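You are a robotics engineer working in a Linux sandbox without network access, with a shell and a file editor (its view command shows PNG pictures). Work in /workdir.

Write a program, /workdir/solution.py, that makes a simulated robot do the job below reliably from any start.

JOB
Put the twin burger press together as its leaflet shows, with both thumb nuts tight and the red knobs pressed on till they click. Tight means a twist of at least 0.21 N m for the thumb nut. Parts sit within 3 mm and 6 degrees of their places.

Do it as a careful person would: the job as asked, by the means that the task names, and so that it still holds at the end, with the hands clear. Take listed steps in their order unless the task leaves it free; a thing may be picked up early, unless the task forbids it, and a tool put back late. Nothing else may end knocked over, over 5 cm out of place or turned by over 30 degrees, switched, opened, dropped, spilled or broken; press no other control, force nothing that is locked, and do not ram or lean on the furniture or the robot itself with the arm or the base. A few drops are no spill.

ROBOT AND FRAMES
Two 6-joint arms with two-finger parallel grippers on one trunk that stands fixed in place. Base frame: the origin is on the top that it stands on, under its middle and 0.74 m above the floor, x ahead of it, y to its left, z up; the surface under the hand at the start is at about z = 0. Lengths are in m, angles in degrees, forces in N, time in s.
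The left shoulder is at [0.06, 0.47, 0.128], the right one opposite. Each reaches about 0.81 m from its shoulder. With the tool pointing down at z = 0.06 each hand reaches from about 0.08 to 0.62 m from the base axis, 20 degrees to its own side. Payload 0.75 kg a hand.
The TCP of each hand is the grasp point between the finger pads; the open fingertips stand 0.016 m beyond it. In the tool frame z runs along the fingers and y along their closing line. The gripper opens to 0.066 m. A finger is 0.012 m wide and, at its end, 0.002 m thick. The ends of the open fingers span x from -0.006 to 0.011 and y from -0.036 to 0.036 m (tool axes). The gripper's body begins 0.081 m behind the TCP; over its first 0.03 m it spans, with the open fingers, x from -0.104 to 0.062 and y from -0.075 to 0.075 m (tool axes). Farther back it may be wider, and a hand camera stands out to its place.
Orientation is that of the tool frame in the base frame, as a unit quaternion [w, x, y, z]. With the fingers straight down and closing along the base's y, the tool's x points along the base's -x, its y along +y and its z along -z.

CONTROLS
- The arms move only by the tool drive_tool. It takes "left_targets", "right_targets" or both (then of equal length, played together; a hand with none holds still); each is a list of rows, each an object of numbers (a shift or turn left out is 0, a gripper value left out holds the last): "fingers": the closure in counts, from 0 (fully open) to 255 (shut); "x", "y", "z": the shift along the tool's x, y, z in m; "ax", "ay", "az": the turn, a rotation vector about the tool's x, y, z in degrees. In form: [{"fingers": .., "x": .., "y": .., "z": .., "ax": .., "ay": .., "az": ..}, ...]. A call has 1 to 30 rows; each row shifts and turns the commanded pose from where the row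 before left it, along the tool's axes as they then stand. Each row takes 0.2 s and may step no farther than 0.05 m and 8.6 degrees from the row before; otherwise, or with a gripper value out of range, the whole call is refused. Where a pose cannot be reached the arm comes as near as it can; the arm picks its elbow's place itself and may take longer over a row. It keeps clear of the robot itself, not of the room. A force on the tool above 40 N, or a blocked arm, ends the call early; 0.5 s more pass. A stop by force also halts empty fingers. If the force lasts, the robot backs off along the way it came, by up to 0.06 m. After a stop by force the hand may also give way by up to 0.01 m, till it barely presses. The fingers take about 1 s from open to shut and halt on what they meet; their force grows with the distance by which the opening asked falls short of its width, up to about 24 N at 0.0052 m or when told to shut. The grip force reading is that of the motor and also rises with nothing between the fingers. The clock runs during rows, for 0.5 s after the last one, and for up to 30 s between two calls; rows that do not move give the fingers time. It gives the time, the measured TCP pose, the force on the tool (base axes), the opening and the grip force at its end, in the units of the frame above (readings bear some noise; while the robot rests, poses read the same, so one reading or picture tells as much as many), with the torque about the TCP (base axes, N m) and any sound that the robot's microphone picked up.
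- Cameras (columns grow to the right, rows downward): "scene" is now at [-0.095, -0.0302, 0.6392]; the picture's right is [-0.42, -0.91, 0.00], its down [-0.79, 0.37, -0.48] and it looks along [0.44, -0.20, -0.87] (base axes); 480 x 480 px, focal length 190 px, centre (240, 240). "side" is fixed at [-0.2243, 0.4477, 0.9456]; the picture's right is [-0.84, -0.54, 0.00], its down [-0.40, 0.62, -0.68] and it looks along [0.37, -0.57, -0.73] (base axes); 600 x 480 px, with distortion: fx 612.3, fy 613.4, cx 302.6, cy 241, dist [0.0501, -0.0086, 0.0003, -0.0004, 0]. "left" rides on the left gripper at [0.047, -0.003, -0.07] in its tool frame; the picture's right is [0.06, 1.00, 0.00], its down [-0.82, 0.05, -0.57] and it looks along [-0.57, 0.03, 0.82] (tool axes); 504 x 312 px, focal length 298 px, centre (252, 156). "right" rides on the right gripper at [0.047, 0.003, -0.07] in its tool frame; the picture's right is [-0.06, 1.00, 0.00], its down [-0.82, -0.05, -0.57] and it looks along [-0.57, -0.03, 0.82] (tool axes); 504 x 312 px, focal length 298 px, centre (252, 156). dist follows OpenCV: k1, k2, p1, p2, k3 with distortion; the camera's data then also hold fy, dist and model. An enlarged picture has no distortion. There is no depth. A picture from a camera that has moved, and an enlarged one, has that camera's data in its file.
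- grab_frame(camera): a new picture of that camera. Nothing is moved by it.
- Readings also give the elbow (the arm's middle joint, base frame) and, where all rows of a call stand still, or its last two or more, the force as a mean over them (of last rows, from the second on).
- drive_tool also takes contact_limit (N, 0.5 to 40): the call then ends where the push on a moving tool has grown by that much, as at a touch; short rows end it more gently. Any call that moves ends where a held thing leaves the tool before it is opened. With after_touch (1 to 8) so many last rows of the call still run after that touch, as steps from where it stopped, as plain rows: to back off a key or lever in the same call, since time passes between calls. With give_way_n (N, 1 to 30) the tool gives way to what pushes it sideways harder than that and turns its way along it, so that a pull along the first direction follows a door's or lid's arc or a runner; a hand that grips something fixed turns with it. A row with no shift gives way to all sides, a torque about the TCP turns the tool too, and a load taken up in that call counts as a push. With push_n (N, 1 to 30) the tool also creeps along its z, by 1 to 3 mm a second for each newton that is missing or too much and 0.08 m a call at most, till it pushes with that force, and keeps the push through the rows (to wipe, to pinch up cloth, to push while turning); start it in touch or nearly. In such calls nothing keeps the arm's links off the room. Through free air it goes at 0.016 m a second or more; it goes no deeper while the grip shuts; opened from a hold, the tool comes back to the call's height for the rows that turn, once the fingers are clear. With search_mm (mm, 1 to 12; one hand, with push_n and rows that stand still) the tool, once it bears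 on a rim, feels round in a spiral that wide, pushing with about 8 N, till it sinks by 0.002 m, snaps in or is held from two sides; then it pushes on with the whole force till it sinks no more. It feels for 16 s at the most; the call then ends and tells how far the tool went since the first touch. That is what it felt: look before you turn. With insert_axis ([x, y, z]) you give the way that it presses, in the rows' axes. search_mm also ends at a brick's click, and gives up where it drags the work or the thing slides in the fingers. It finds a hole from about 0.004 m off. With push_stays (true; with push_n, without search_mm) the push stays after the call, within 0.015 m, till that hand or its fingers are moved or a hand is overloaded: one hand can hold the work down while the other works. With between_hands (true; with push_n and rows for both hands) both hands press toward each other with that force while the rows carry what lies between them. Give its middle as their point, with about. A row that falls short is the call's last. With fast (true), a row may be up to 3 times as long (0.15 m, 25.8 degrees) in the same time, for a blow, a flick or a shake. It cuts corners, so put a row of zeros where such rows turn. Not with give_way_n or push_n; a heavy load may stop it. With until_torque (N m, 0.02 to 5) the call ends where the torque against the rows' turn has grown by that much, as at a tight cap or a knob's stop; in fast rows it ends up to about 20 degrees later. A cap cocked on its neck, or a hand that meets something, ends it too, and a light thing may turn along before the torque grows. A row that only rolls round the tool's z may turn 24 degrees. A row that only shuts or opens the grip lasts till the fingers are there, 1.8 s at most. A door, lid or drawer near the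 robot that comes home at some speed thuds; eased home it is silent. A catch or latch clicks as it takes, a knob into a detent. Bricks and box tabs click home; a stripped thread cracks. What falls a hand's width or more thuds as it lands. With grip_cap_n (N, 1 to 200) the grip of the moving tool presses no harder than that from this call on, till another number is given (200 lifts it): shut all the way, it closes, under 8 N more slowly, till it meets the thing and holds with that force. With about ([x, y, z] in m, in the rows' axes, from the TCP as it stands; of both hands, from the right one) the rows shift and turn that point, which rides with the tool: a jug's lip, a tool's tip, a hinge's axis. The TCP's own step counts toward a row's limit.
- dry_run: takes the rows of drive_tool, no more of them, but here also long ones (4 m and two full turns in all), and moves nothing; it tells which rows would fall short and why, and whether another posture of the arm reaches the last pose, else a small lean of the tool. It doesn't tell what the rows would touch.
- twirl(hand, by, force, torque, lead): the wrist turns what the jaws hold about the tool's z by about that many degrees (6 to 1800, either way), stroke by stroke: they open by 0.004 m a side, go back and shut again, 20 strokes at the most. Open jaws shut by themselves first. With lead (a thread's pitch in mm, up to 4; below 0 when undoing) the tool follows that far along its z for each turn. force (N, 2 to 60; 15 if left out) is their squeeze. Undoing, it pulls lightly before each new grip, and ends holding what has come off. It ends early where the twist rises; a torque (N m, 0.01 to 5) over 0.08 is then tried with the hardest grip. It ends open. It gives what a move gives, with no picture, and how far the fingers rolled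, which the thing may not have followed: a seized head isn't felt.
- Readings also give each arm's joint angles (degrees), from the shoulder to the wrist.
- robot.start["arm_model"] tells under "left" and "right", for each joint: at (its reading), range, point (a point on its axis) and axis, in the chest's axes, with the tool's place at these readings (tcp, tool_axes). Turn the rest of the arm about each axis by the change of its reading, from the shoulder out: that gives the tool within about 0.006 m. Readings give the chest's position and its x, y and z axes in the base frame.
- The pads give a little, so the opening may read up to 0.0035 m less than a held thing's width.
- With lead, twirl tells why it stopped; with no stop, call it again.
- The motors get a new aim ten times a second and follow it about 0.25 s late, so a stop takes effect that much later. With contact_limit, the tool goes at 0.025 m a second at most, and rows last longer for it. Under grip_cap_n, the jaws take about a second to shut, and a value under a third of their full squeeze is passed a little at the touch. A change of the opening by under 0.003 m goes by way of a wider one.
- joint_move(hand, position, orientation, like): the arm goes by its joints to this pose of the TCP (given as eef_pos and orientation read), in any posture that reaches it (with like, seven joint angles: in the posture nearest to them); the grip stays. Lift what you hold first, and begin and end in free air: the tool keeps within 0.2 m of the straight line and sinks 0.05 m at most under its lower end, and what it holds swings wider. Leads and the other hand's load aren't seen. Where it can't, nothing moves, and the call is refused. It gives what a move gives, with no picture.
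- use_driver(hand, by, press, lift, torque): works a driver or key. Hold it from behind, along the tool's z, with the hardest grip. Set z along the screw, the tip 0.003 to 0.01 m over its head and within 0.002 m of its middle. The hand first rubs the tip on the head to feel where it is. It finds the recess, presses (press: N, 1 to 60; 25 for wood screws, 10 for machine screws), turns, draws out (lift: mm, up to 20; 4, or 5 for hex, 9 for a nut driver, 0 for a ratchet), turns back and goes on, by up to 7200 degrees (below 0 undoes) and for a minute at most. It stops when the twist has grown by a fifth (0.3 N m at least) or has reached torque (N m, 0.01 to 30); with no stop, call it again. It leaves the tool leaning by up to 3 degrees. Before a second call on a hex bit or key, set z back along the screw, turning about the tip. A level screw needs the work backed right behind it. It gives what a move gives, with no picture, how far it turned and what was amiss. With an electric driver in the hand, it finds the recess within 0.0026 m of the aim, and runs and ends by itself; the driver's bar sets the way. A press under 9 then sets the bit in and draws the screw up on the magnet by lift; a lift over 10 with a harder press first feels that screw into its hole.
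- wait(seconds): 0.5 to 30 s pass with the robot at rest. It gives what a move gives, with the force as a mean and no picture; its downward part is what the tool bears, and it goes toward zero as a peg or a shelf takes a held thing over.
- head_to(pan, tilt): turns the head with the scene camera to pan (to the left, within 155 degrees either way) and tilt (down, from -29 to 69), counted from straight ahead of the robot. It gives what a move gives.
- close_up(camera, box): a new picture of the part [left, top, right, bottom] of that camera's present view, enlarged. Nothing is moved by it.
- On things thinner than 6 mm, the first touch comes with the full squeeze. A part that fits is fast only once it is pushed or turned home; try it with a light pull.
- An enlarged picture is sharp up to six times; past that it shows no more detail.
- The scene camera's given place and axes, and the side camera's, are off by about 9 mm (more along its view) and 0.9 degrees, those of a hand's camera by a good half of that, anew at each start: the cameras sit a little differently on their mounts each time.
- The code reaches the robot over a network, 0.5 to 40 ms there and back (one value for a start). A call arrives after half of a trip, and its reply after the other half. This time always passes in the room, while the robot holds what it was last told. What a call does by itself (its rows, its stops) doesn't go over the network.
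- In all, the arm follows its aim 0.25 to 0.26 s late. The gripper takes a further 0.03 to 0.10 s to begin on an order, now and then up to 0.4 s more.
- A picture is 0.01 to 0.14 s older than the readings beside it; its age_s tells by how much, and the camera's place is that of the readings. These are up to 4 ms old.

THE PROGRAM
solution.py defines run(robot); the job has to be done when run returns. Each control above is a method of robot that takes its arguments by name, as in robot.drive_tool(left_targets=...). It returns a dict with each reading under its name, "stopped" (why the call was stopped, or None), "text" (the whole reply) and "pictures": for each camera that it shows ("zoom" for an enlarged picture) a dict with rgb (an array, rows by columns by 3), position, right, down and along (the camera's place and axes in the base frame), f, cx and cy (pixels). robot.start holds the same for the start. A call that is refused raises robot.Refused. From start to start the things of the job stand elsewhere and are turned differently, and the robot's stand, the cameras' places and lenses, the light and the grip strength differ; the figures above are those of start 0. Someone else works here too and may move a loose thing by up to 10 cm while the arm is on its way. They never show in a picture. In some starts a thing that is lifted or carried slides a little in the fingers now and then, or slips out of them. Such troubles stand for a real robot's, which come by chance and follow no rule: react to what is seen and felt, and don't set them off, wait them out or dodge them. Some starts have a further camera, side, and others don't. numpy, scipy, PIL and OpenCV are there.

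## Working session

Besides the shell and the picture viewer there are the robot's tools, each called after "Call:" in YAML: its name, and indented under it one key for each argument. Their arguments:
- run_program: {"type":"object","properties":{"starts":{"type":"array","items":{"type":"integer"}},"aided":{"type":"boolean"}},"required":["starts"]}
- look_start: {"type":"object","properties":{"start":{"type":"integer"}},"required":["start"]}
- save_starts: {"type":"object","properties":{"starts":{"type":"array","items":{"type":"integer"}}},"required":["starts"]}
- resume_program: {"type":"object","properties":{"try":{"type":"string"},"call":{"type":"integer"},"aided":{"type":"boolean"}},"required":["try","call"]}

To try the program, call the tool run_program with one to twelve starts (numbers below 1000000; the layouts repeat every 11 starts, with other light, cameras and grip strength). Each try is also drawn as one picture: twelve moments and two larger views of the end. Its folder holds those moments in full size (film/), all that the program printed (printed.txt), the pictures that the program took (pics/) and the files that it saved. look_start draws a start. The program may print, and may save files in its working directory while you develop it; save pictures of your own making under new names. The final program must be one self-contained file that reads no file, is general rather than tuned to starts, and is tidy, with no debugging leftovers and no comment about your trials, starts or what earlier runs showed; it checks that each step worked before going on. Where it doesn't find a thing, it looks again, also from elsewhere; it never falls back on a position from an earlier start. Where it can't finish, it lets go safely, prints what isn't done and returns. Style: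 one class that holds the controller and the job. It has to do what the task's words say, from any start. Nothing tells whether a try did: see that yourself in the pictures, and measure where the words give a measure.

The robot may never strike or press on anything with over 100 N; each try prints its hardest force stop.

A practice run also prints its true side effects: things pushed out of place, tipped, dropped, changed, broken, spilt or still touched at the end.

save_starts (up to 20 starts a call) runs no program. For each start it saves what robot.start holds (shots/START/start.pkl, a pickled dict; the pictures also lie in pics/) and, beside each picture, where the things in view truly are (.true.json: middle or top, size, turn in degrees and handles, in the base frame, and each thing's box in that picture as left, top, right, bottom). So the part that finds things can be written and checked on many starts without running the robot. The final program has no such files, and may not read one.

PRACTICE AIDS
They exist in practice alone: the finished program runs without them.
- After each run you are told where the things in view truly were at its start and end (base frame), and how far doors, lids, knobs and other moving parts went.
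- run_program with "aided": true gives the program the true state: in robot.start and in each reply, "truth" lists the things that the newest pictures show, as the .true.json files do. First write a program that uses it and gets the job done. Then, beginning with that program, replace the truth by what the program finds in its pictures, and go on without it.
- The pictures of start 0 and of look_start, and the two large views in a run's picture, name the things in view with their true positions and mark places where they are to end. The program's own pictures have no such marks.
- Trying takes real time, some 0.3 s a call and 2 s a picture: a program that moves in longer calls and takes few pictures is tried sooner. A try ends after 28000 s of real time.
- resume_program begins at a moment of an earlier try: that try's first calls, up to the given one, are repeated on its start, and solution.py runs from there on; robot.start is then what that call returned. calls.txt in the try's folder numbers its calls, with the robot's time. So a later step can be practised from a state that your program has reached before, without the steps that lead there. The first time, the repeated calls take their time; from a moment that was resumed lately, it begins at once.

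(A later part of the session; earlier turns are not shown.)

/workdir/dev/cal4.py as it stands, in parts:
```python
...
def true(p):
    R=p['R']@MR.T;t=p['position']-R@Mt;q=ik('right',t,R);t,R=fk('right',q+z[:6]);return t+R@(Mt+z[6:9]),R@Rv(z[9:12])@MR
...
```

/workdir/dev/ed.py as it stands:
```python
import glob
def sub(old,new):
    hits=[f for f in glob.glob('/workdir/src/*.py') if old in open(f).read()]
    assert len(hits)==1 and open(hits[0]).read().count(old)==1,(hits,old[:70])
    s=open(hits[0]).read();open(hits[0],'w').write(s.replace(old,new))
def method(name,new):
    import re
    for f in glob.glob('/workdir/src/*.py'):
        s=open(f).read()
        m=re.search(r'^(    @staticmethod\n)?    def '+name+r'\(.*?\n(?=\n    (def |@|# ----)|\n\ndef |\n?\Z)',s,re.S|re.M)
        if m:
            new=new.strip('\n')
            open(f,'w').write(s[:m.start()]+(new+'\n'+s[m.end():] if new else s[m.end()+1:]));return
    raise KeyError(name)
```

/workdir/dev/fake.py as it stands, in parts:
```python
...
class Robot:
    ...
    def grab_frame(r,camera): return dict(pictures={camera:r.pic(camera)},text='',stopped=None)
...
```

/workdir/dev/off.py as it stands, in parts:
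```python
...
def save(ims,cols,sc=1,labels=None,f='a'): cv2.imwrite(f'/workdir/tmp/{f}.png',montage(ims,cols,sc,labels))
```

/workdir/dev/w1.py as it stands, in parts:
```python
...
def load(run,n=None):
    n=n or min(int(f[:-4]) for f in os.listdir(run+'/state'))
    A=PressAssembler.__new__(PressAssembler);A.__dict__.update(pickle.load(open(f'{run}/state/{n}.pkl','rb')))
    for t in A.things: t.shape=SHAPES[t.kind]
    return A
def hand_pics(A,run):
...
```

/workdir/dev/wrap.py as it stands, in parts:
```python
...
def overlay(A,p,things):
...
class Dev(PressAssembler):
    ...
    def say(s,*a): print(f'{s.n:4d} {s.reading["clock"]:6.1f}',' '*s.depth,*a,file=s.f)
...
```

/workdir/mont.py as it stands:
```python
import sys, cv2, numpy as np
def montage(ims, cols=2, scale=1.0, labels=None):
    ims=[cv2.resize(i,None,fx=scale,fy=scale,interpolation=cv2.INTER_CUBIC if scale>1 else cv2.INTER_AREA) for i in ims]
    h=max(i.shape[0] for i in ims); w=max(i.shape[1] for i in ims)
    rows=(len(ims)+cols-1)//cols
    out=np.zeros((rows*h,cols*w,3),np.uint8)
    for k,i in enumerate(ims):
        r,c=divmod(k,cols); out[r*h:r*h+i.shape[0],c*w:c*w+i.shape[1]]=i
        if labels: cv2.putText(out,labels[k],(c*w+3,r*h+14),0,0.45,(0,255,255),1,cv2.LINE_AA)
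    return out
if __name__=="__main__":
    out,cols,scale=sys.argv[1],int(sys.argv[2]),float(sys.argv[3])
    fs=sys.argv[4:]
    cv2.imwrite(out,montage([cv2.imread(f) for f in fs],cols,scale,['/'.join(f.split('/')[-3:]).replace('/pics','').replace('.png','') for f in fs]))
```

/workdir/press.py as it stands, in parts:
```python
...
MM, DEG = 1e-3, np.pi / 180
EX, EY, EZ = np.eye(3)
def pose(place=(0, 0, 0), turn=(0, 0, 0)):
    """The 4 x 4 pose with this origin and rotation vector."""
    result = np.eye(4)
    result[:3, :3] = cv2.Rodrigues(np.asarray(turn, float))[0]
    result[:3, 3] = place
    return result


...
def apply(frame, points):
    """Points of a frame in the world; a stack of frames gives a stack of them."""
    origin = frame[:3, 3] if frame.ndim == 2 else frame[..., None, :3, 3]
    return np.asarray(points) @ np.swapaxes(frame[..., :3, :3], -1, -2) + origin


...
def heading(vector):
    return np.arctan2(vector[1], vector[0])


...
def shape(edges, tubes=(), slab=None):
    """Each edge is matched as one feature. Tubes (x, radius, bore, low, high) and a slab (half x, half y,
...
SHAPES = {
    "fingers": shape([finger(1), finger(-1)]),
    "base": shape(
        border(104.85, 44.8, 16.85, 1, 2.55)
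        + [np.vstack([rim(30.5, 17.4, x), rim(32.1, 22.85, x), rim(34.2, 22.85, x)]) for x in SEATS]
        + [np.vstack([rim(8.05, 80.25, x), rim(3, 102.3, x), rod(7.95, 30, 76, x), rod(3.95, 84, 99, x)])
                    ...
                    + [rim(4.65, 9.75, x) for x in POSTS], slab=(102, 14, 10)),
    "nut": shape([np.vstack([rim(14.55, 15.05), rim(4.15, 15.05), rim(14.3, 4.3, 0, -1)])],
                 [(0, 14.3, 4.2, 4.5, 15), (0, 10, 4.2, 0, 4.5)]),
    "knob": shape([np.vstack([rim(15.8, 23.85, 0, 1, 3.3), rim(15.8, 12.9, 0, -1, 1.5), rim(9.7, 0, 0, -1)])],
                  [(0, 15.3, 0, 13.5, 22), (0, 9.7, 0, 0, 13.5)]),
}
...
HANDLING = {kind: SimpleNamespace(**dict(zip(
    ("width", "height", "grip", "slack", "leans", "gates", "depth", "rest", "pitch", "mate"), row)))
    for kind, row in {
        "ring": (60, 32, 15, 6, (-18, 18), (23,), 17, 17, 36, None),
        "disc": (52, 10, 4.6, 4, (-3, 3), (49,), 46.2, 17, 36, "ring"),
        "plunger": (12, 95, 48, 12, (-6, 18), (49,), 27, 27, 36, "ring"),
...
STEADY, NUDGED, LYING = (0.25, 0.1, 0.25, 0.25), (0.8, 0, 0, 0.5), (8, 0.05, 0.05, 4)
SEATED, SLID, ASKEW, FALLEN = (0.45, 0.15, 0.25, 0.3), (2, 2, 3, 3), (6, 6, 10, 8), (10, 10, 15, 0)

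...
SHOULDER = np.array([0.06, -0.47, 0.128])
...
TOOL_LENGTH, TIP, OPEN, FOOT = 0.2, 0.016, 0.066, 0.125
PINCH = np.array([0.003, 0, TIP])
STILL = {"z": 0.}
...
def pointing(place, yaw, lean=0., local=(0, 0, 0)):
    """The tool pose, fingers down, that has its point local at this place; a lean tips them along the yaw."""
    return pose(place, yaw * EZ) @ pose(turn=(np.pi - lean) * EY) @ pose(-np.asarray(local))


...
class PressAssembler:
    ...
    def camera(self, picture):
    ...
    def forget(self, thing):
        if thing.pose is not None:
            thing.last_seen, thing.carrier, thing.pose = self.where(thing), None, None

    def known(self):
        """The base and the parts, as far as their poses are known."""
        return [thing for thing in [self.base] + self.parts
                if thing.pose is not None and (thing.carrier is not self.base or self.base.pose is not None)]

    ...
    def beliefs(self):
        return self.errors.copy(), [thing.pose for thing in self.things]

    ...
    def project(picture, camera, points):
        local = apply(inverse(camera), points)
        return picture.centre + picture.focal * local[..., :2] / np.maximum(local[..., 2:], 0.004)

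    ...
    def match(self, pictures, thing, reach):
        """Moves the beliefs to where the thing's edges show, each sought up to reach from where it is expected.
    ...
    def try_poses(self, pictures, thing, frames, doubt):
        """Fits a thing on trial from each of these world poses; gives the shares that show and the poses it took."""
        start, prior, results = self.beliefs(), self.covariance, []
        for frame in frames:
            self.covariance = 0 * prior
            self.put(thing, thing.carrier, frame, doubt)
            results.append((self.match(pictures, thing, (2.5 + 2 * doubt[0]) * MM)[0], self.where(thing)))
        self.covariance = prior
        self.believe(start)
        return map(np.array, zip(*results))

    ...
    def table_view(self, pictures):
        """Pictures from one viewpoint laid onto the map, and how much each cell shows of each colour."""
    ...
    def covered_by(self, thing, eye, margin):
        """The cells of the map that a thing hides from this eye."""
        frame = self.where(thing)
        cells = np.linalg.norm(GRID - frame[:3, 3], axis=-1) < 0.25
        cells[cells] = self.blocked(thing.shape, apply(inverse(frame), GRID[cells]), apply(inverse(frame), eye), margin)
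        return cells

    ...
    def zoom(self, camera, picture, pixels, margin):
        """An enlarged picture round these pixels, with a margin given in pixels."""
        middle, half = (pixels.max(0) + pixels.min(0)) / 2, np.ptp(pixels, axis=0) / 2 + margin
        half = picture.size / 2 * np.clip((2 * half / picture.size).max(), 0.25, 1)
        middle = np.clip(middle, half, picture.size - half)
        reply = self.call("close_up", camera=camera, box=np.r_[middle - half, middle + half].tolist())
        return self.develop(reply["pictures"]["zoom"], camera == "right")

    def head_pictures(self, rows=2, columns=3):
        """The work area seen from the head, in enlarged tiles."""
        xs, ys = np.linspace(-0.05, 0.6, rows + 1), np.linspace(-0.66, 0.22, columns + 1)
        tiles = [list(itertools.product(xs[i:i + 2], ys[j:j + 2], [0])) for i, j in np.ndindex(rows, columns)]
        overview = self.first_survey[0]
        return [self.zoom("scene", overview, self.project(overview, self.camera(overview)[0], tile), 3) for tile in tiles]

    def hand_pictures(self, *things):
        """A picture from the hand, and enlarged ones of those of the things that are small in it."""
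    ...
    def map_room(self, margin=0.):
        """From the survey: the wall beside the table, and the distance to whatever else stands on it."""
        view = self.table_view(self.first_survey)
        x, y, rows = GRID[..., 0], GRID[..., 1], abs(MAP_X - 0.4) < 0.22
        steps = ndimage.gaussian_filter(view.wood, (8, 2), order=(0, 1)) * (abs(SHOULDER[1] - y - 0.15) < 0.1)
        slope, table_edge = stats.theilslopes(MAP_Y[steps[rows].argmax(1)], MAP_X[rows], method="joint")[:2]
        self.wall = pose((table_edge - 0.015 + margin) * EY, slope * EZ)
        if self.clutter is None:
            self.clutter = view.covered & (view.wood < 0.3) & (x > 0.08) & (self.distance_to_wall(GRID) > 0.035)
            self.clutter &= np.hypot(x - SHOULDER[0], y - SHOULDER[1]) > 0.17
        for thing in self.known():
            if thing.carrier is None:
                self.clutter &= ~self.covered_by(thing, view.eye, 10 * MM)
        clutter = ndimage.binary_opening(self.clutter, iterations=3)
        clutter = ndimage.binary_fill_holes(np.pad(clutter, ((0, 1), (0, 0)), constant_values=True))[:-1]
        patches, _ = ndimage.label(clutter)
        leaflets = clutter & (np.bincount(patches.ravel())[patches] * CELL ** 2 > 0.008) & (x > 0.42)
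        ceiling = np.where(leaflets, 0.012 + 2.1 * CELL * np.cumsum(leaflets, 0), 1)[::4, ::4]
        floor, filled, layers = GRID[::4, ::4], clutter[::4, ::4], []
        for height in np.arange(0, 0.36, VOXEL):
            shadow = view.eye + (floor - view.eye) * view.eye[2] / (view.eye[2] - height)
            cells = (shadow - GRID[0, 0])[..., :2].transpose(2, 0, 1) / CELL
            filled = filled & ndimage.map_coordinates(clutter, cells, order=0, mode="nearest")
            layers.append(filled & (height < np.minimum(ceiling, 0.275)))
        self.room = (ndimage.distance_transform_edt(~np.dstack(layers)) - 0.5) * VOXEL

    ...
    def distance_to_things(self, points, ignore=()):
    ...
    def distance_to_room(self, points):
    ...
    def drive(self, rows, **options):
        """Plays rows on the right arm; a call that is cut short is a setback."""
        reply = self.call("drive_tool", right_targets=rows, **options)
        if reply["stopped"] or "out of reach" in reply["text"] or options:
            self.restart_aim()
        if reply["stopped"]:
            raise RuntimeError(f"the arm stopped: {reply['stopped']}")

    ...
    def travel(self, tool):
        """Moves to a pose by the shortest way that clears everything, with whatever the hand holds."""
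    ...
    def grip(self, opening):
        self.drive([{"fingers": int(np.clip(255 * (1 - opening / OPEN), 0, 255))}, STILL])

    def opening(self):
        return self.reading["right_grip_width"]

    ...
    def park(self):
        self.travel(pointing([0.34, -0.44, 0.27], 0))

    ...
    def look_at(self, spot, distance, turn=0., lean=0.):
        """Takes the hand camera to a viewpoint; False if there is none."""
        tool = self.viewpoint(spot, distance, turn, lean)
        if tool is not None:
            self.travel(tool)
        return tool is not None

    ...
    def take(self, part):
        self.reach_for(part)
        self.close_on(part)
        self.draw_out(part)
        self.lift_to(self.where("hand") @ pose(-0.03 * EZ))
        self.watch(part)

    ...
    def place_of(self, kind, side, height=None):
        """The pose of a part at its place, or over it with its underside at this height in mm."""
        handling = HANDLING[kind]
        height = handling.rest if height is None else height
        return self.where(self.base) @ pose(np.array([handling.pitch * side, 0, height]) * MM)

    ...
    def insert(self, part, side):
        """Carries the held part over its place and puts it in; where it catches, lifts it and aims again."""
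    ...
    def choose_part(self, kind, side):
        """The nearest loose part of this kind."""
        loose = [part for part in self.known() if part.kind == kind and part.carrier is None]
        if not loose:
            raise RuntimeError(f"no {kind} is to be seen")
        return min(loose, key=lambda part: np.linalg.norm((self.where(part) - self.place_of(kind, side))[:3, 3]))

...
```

```bash
cd /workdir && cat > dev/drops.py <<'EOF'
import sys; sys.path[:0]=['/workdir','/workdir/dev']
import wrap as W, pickle, copy, numpy as np
from press import *
def record(A,part,tag,out):
    A.park();head=A.head_pictures()
    tr=A.robot.grab_frame(camera='scene')['truth']
    name={'knob':'push knob','nut':'thumb nut','plunger':'press plunger','disc':'mould disc','ring':'mould ring'}[part.kind]
    c=[np.array(t.get('centre',t.get('middle'))) for t in tr if t['name']==name]
    others=[A.where(o)[:3,3] for o in A.known() if o.kind==part.kind]+[o['truth'] for o in out if o['kind']==part.kind]
    c.sort(key=lambda p:-min([np.linalg.norm((p-o)[:2]) for o in others],default=0))
    spot=c[0]+np.random.randn(3)*[.006,.006,0]
    views=[]
    for turn in np.array([0,110,-110])*DEG:
        if A.look_at(spot,.11,turn):
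            p=A.hand_pictures()[0]
            around = spot + 1.2 * HANDLING[part.kind].height * MM * np.array([EX, EY, -EX, -EY])
            views.append([p,A.zoom('right',p,A.project(p,A.camera(p)[0],around),45)])
    st={k:v for k,v in A.__dict__.items() if k not in('robot','f','raw','first_survey','reading')}
    st['reading']={k:v for k,v in A.reading.items() if k!='pictures'}
    slim=lambda p:SimpleNamespace(**{k:v for k,v in vars(p).items() if k not in('slopes','grain')})
    out.append(dict(tag=tag,kind=part.kind,number=part.number,truth=c[0],spot=spot,views=views,head=[slim(p) for p in head],state=copy.deepcopy(st)))
    pickle.dump(out[-1],open(f'drop{len(out)}.pkl','wb'));A.say('RECORD',tag,c[0]/MM)
def make(plan):
    def job(A):
        out=[]
        for kind,where,lean,height in plan:
            try:
                part=A.choose_part(kind,1);A.take(part)
                if isinstance(where,int): spot=A.place_of(kind,where,0)[:3,3]+[.003,.002,0]
                else: spot=np.array([*where,0])
                yaw=heading(spot-SHOULDER)+np.pi/2*(lean!=0)
                A.travel(pointing(spot+height*EZ,yaw,lean*DEG,PINCH))
                A.grip(A.opening()+.006);A.forget(part);A.drive([STILL]*10);A.grip(OPEN)
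                record(A,part,f'{kind} {where} {lean}',out)
            except RuntimeError as e: print(kind,e)
    return job
EOF
cat > solution.py <<'EOF'
import sys; sys.path[:0]=['/workdir','/workdir/dev']
import wrap as W, drops
plan=[('knob',(.33,-.36),60,.07),('knob',(.40,-.12),85,.1),('nut',(.25,-.38),70,.07),('nut',(.37,-.22),88,.12),('plunger',(.2,-.04),50,.1),('disc',(.265,-.25),20,.14),('ring',(.33,0.0),70,.09)]
def run(robot): W.run(robot, drops.make(plan), ('027_start44', 48))
EOF
python3 -c "
import json,glob
print(json.load(open(glob.glob('/workdir/shots/*/pics/*scene.true.json')[0]))[:1] if glob.glob('/workdir/shots/*/pics/*scene.true.json') else glob.glob('/workdir/shots/*')[:2])" | cut -c1-400
```

```text
Traceback (most recent call last):
  File "<string>", line 3, in <module>
    print(json.load(open(glob.glob('/workdir/shots/*/pics/*scene.true.json')[0]))[:1] if glob.glob('/workdir/shots/*/pics/*scene.true.json') else glob.glob('/workdir/shots/*')[:2])
          ~~~~~~~~~~~~~~~~~~~~~~~~~~~~~~~~~~~~~~~~~~~~~~~~~~~~~~~~~~~~~~~~~~~~~~~^^^^
KeyError: slice(None, 1, None)
```

```bash
cd /workdir && python3 -c "
import json,glob
d=json.load(open(glob.glob('/workdir/shots/*/pics/*scene.true.json')[0]));print(str(d)[:500])"; grep -n "truth" dev/*.py | grep -v drops | head -5
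```

```text
{'time_s': 0.0, 'things': [{'name': 'press base', 'centre': [0.239, -0.25, 0.051], 'size': [0.21, 0.09, 0.102], 'yaw': -85.0, 'tilt': 0, 'foot_top_z': [0.0, 0.102], 'box': [233, 226, 298, 275]}, {'name': 'press bridge', 'centre': [0.316, 0.026, 0.005], 'size': [0.204, 0.028, 0.01], 'yaw': -33.0, 'tilt': 0, 'foot_top_z': [0.0, 0.01], 'box': [167, 234, 196, 288]}, {'name': 'mould ring', 'centre': [0.359, -0.244, 0.016], 'size': [0.06, 0.06, 0.032], 'yaw': -102.0, 'tilt': 0, 'foot_top_z': [0.0, 0.0
dev/bundle.py:48:    P=lab.loadpics(run);T=truth(run);A=mk(P[0]['st'])
dev/collect1.py:6:    for t in robot.start['truth']: T.setdefault(t['name'],[]).append(t)
dev/collect1.py:7:    s.log.append(('truth',None,robot.start['truth']))
dev/d1.py:4:    run=f'/workdir/runs/007_start{s}';P=lab.loadpics(run);T=truth(run);A=mk(P[0]['st'])
dev/d2.py:4:    run=f'/workdir/runs/007_start{s}';P=lab.loadpics(run);T=truth(run);A=mk(P[0]['st'])
```

```bash
cd /workdir && python3 - <<'EOF'
s=open('dev/drops.py').read()
s=s.replace("c=[np.array(t.get('centre',t.get('middle'))) for t in tr if t['name']==name]","c=[np.array([*t['centre'],t['tilt']]) for t in tr if t['name']==name]")
s=s.replace("(p-o)[:2]","p[:2]-o[:2]").replace("spot=c[0]+","spot=c[0][:3]+").replace("c[0]/MM)","c[0]/[MM,MM,MM,1])")
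open('dev/drops.py','w').write(s)
EOF
```

```text
(no output)
```

Call:
resume_program:
  try: "027_start44"
  call: 48
  aided: true

```text
start 44: the program ran to its end; ended at 529 s after 331 calls; force stops 0; side effects: none; picture: runs/029_start44/film.png
truly, at the start (base frame, m): press base middle [0.265, -0.21, 0.051], turned -90.0 degrees; press bridge middle [0.089, -0.279, 0.005], turned -180.0 degrees; mould ring middle [0.319, 0.08, 0.016], turned -7.0 degrees; mould disc middle [0.33, -0.006, 0.005], turned 10.0 degrees; press plunger middle [0.136, -0.077, 0.047], turned 132.0 degrees; mould ring middle [0.159, 0.114, 0.016], turned -7.0 degrees; mould disc middle [0.109, -0.2, 0.005], turned -34.0 degrees; press plunger middle [0.235, -0.411, 0.047], turned -27.0 degrees; thumb nut middle [0.318, -0.45, 0.008], turned -168.0 degrees; push knob middle [0.382, -0.3, 0.013], turned -65.0 degrees; thumb nut middle [0.036, -0.345, 0.008], turned -17.0 degrees; push knob middle [0.403, -0.405, 0.013], turned 122.0 degrees; pump stand middle [0.283, 0.41, 0.02], turned -90.0 degrees; sauce pump leaflet middle [0.599, 0.41, 0.133], turned -90.0 degrees; pump barrel middle [0.369, 0.265, 0.067], turned 90.0 degrees; pump barrel middle [0.321, 0.265, 0.067], turned 90.0 degrees
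truly, at the end (base frame, m): press base middle [0.265, -0.21, 0.051], turned -90.0 degrees; press bridge middle [0.089, -0.279, 0.005], turned -180.0 degrees; mould ring middle [0.332, 0.018, 0.022], turned 67.0 degrees; mould disc middle [0.331, -0.01, 0.005], turned 10.0 degrees; press plunger middle [0.154, -0.021, 0.047], turned -147.0 degrees; mould ring middle [0.159, 0.114, 0.016], turned -7.0 degrees; mould disc middle [0.171, -0.186, 0.005], turned 16.0 degrees; press plunger middle [0.22, -0.417, 0.047], turned -30.0 degrees; thumb nut middle [0.396, -0.25, 0.008], turned 103.0 degrees; push knob middle [0.391, -0.506, 0.013], turned 5.0 degrees; thumb nut middle [0.326, -0.329, 0.008], turned 27.0 degrees; push knob middle [0.448, -0.2, 0.014], turned 130.0 degrees; pump spout middle [0.369, 0.178, 0.011], turned -90.0 degrees; pump spout middle [0.259, 0.178, 0.011], turned -90.0 degrees; pump barrel middle [0.321, 0.265, 0.067], turned 90.0 degrees; pump barrel middle [0.369, 0.265, 0.067], turned 90.0 degrees
```

```bash
cd /workdir && grep -E "RECORD|!!|CALL" runs/029_start44/log.txt | cut -c1-200; cat > dev/x1.py <<'EOF'
from off import *
import copy
def loadd(f):
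    d=pickle.load(open(f,'rb'));A=PressAssembler.__new__(PressAssembler);A.__dict__.update(d['state'])
    for t in A.things: t.shape=SHAPES[t.kind]
    return A,A.things[d['number']],d
if __name__=='__main__':
    ims=[]
    for f in sorted(glob.glob(f'/workdir/runs/{sys.argv[1]}/drop*.pkl')):
        A,part,d=loadd(f)
        ims+=[v[1].rgb[...,::-1] for v in d['views']]
    save(ims,6,.42)
EOF
cd dev; python3 x1.py 029_start44
```

```text
  92  112.6  RECORD knob (0.33, -0.36) 60 [ 391. -506.   13.  180.]
 114  147.1  CALL drive_tool {} the right forearm leant on something, up to 7 N tool [ 413.5 -129.7  108.5] open 0.0305
 115  148.4  CALL drive_tool {} heard: thud tool [ 413.6 -129.7  108.6] open 0.0367
 138  183.4  RECORD knob (0.4, -0.12) 85 [ 448. -200.   14.   62.]
 187  256.0  RECORD nut (0.25, -0.38) 70 [ 326. -329.    8.  180.]
 209  290.4  CALL drive_tool {} heard: thud tool [ 381.5 -232.1  121.9] open 0.0348
 232  323.8  RECORD nut (0.37, -0.22) 88 [ 396. -250.    8.  180.]
 281  399.1  RECORD plunger (0.2, -0.04) 50 [154. -21.  47.   0.]
 300  424.2  CALL drive_tool {} heard: thud tool [ 265.8 -250.3  160.2] open 0.057
 323  456.0  RECORD disc (0.265, -0.25) 20 [ 171. -186.    5.    0.]
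 372  528.7  RECORD ring (0.33, 0.0) 70 [332.  18.  22.  13.]
```

View /workdir/tmp/a.png

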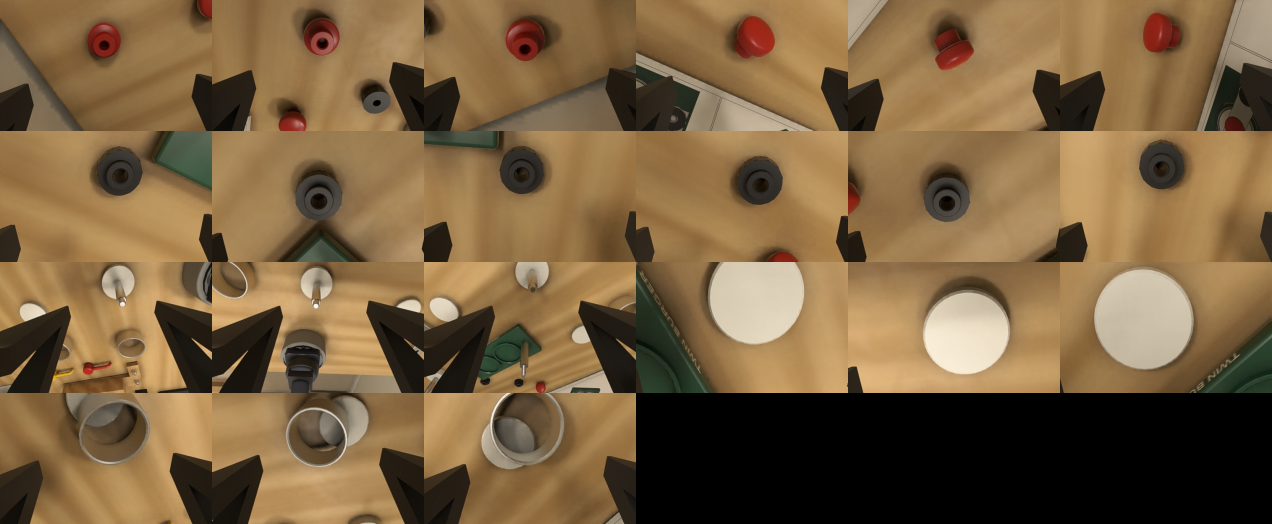

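```bash
cd /workdir && cat > dev/x2.py <<'EOF'
from x1 import *
ims=[]
for k,vs in (1,[1]),(2,[0,1,2]),(3,[0,1]):
    A,part,d=loadd(f'/workdir/runs/029_start44/drop{k}.pkl')
    for v in vs:
        p=d['views'][v][1];x,y=np.clip(A.project(p,A.camera(p)[0],d['truth'][None,:3])[0].astype(int),70,p.size-70)
        ims.append(cv2.resize(np.uint8(np.sqrt(p.rgb[y-70:y+70,x-70:x+70,::-1]*255.)),None,fx=2.6,fy=2.6,interpolation=cv2.INTER_CUBIC))
save(ims,3)
EOF
cd dev; python3 x2.py
```

```text
(no output)
```

View /workdir/tmp/a.png

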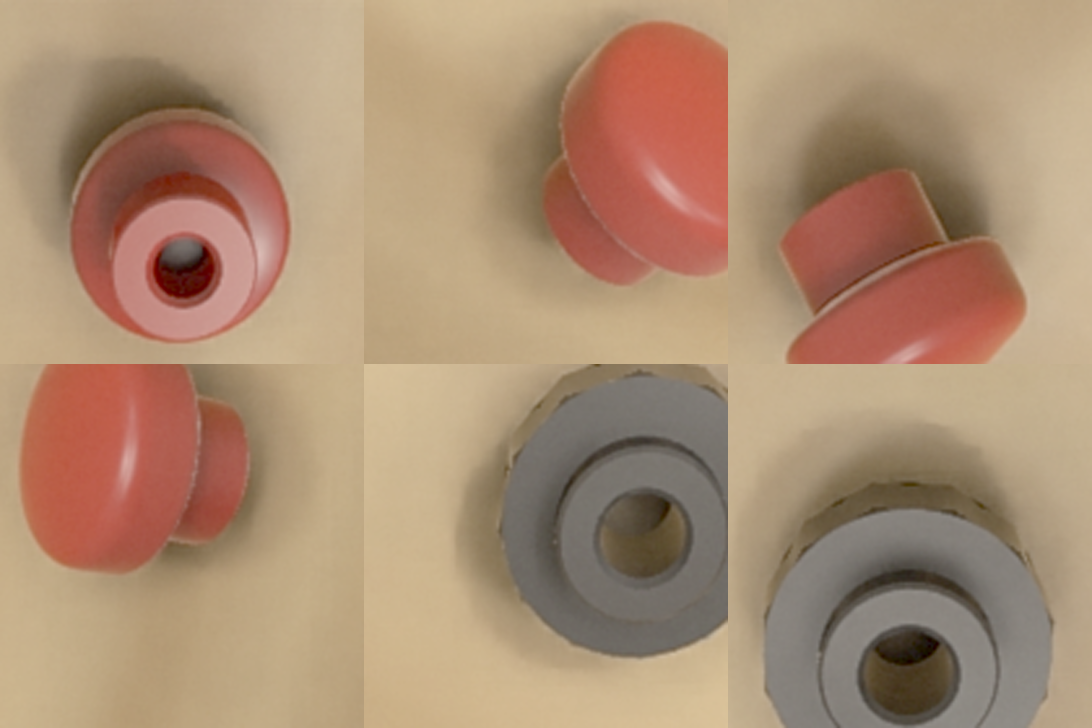

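```bash
cd /workdir && python3 - <<'EOF'
import sys; sys.path.insert(0,'dev')
from ed import *
sub('''    "nut": shape([np.vstack([rim(14.55, 15.05), rim(4.15, 15.05), rim(14.3, 4.3, 0, -1)])],
                 [(0, 14.3, 4.2, 4.5, 15), (0, 10, 4.2, 0, 4.5)]),
    "knob": shape([np.vstack([rim(15.8, 23.85, 0, 1, 3.3), rim(15.8, 12.9, 0, -1, 1.5), rim(9.7, 0, 0, -1)])],
''','''    "nut": shape([np.vstack([rim(14.55, 15.05), rim(4.15, 15.05), rim(14.3, 4.3, 0, -1), rim(8.7, 0), rim(4.75, 0)])],
                 [(0, 14.3, 4.2, 4.5, 15), (0, 8.7, 3.6, 0, 4.5)]),
    "knob": shape([np.vstack([rim(15.8, 23.85, 0, 1, 3.3), rim(15.8, 12.9, 0, -1, 1.5), rim(9.7, 0), rim(4.4, 0),
                              rod(9.7, 2, 10)])],
''')
method('blots','''
    def unexplained(self, pictures, part):
        """How much each cell of the map shows a blot of a part's colour and size that no known thing explains."""
        view, colour = self.table_view(pictures), FACES[part.kind][0]
        shade = getattr(view, colour)
        for thing in self.known():
            if thing is not part and (colour == FACES[thing.kind][0] or (colour == "pale" and thing is self.base)):
                shade[self.covered_by(thing, view.eye, 4 * MM)] = 0
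        size = part.shape.tubes[0, 1] / CELL
        return view.eye, cv2.GaussianBlur(shade, (0, 0), 0.45 * size) - cv2.GaussianBlur(shade, (0, 0), 1.4 * size)

    def blots(self, pictures, part):
        """The spots at which a part may have come to rest, the likeliest first."""
        eye, score = self.unexplained(pictures, part)
        peaks = (score == cv2.dilate(score, np.ones((25, 25)))) & (score > 0.2) & WORK_AREA
        spots = []
        for cell in GRID[peaks][np.argsort(-score[peaks])]:
            ray = cell + np.arange(0.11, 0.01, -0.002)[:, None] * (eye - cell) / eye[2]
            borne = self.distance_to_things(ray - 0.014 * EZ) < 0.003
            spots.append(ray[borne.argmax() if borne.any() else -1])
        return [spot for spot in spots if self.distance_to_room(spot[None])[0] > 0.005]

    @staticmethod
    def behind(image, eye, points):
        """What an image on the map shows in the cells that these points hide from the eye."""
        shadows = eye + (points - eye) * eye[2] / (eye[2] - points[..., 2:])
        cells = np.moveaxis((shadows - GRID[0, 0])[..., :2], -1, 0) / CELL
        return ndimage.map_coordinates(image, cells, order=0, mode="nearest")
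''')
sub('''            shadow = view.eye + (floor - view.eye) * view.eye[2] / (view.eye[2] - height)
            cells = (shadow - GRID[0, 0])[..., :2].transpose(2, 0, 1) / CELL
            filled = filled & ndimage.map_coordinates(clutter, cells, order=0, mode="nearest")
''','''            filled = filled & self.behind(clutter, view.eye, floor + height * EZ)
''')
sub('''            results.append((self.match(pictures, thing, (2.5 + 2 * doubt[0]) * MM)[0], self.where(thing)))
''','''            results.append((self.match(pictures, thing, reach)[0], self.where(thing)))
''')
sub('''        start, prior, results = self.beliefs(), self.covariance, []
''','''        start, prior, results = self.beliefs(), self.covariance, []
        reach = (2.5 + 2 * doubt[0] + doubt[2] * DEG * HANDLING[thing.kind].height) * MM
''')
sub("(6, 6, 10, 8), (10, 10, 15, 0)","(6, 6, 10, 8), (4, 4, 15, 0)")
EOF
cat > dev/x3.py <<'EOF'
from x1 import *
import time,w1
def cases():
    for f in sorted(glob.glob('/workdir/runs/*/drop*.pkl')):
        A,part,d=loadd(f);yield A,part,d['views'],d['spot'],d['tag'],d['truth']
    run='/workdir/runs/028_start53';A=w1.load('/workdir/runs/027_start53',377);A.wall=pose(A.wall*EY);A.map_room()
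    P=[g() for n,c,cam,g in w1.hand_pics(A,run) if 390<n<403 and cam=='right']
    yield A,[p for p in A.parts if p.pose is None][0],[P[0:2],P[2:4],P[4:6]],np.array([.428,-.314,.012]),'plunger53',np.array([.446,-.293,.042,68])
def desc(sh,f): return f'{sh:.2f} t{np.arccos(f[2,2].clip(-1,1))/DEG:.0f} y{heading(f[:3,2])/DEG:.0f}'
ims=[]
for A,part,views,spot,tag,truth in cases():
    if len(sys.argv)>1 and not any(a in tag for a in sys.argv[1:]): continue
    t0=time.time()
    pts=spot+np.stack(np.meshgrid(*[np.arange(-.045,.046,.002)]*3),-1).reshape(-1,3);pts=pts[pts[:,2]>0]
    sc=0
    for v in views:
        eye,score=A.unexplained(v[:1],part);sc=sc+A.behind(score,eye,pts)
    c=pts[sc.argmax()]
    middle=part.shape.tubes[0,3:].mean()*EZ
    frames=np.array([pose(c, yaw * EZ) @ pose(turn=tilt * EY) @ pose(-middle) for yaw, tilt in ATTITUDES if tilt < 100 * DEG or part.kind not in ("ring", "disc")])
    Z=[v[1] for v in views]
    sh,fr=A.try_poses(Z,part,frames,FALLEN);o=np.argsort(-sh)
    far=[i for i in o if fr[i][:3,2]@fr[o[0]][:3,2]<.9]
    print(tag,'truth',truth/[MM,MM,MM,1],'tri',c/MM,f'{sc.max()/len(views):.2f}','mid',apply(fr[o[0]],middle)/MM)
    print('    joint',' | '.join(desc(sh[i],fr[i]) for i in o[:3]),'|| other',desc(sh[far[0]],fr[far[0]]),f'n_good {len(o)-len(far)} {time.time()-t0:.0f}s')
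    per=[list(A.try_poses([z],part,fr[[o[0],far[0]]],SLID))[0] for z in Z];print('    per view',np.round(per,2).T.tolist())
    part.pose=fr[o[0]];ims+=[overlay(A,z,[part]) for z in Z]
save(ims,6 if len(ims)>9 else 3,.42 if len(ims)>9 else .84)
EOF
cd dev; python3 x3.py
```

```text
knob (0.33, -0.36) 60 truth [ 391. -506.   13.  180.] tri [ 391.23 -498.73   10.  ] 0.65 mid [ 389.72 -497.62    8.79]
    joint 0.89 t179 y-41 | 0.89 t3 y-173 | 0.88 t16 y16 || other 0.89 t3 y-173 n_good 7 15s
    per view [[0.97, 0.97, 0.95], [0.9, 0.96, 0.79]]
knob (0.4, -0.12) 85 truth [ 448. -200.   14.   62.] tri [ 437.12 -188.92   15.  ] 0.67 mid [ 434.   -188.48   16.57]
    joint 0.89 t62 y172 | 0.59 t53 y175 | 0.52 t25 y-168 || other 0.52 t25 y-168 n_good 6 15s
    per view [[0.97, 0.91, 0.97], [0.6, 0.58, 0.47]]
nut (0.25, -0.38) 70 truth [ 326. -329.    8.  180.] tri [ 320.73 -322.69    1.  ] 0.63 mid [ 319.11 -321.63    5.52]
    joint 0.94 t179 y-33 | 0.82 t0 y17 | 0.76 t174 y-92 || other 0.82 t0 y17 n_good 7 15s
    per view [[0.94, 0.98, 0.95], [0.85, 0.81, 0.88]]
nut (0.37, -0.22) 88 truth [ 396. -250.    8.  180.] tri [ 390.91 -241.25    3.  ] 0.66 mid [ 388.55 -240.47    5.53]
    joint 0.92 t179 y3 | 0.86 t177 y-109 | 0.81 t1 y23 || other 0.81 t1 y23 n_good 7 14s
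    per view [[0.92, 0.96, 0.95], [0.8, 0.76, 0.89]]
plunger (0.2, -0.04) 50 truth [154. -21.  47.   0.] tri [144.11 -16.89   4.  ] 0.59 mid [140.58 -17.74   8.96]
    joint 0.90 t0 y-111 | 0.83 t178 y-160 | 0.81 t148 y133 || other 0.83 t178 y-160 n_good 7 17s
    per view [[0.91, 0.94, 0.88], [0.79, 0.86, 0.89]]
disc (0.265, -0.25) 20 truth [ 171. -186.    5.    0.] tri [ 161.81 -181.48   12.  ] 0.68 mid [ 162.17 -182.81    4.97]
    joint 0.95 t1 y-0 | 0.95 t1 y2 | 0.84 t11 y20 || other 0.68 t26 y-140 n_good 8 7s
    per view [[0.98, 0.89, 0.97], [0.98, 0.54, 0.69]]
ring (0.33, 0.0) 70 truth [332.  18.  22.  13.] tri [337.99  32.96  43.  ] 0.12 mid [316.67  21.56  22.06]
    joint 0.88 t12 y89 | 0.52 t19 y108 | 0.46 t15 y148 || other 0.43 t114 y-108 n_good 6 9s
    per view [[0.92, 0.8, 0.95], [0.16, 0.52, 0.54]]
plunger53 truth [ 446. -293.   42.   68.] tri [ 433. -337.   47.] 0.31 mid [ 439.19 -311.56   33.28]
    joint 0.27 t101 y78 | 0.26 t113 y79 | 0.26 t113 y178 || other 0.26 t113 y178 n_good 5 21s
    per view [[0.28, 0.23, 0.32], [0.47, 0.19, 0.18]]
```

```bash
cd /workdir; ls; wc -l src/*.py press.py; cat solution.py; cat build.sh; ls dev runs | head -100
```

```text
__pycache__
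build.sh
dev
mont.py
pics
press.py
runs
shots
solution.py
src
src_v1
src_v2
src_v3
start0
tmp
   268 src/a_head.py
   327 src/b_est.py
   173 src/c_find.py
   220 src/d_move.py
   612 src/e_job.py
  1600 press.py
  3200 total
import sys; sys.path[:0]=['/workdir','/workdir/dev']
import wrap as W, drops
plan=[('knob',(.33,-.36),60,.07),('knob',(.40,-.12),85,.1),('nut',(.25,-.38),70,.07),('nut',(.37,-.22),88,.12),('plunger',(.2,-.04),50,.1),('disc',(.265,-.25),20,.14),('ring',(.33,0.0),70,.09)]
def run(robot): W.run(robot, drops.make(plan), ('027_start44', 48))
cd /workdir && cat src/[a-z]_*.py > press.py && python3 -c "import press"
dev:
L
__pycache__
bundle.py
cal0.py
cal1.py
cal2.py
cal3.py
cal4.py
collect1.py
d1.py
d2.py
d3.py
d4.py
drops.py
ed.py
fake.py
fit0.py
g1.py
g2.py
k1.py
k2.py
k3.py
k4.py
k5.py
k6.py
k7.py
lab.py
m1.py
m2.py
off.py
ov.py
p1.py
press_v2.py
press_v3.py
r1.py
replay.py
s1.py
show.py
t.py
t1.py
t2.py
w1.py
w2.py
wrap.py
x1.py
x2.py
x3.py

runs:
002_start1
003_start0
004_start0
005_start0
006_start0
006_start2
006_start5
007_start1
007_start10
007_start11
007_start12
007_start2
007_start3
007_start4
007_start5
007_start6
007_start7
007_start8
007_start9
008_start0
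008_start3
008_start9
009_start7
009_start8
010_start2
010_start4
010_start8
011_start8
012_start2
013_start2
014_start20
014_start21
014_start22
014_start23
014_start24
014_start25
014_start26
014_start27
014_start28
014_start29
014_start30
014_start31
015_start28
016_start26
017_start26
018_start28
019_start28
020_start28
021_start28
022_start23
```

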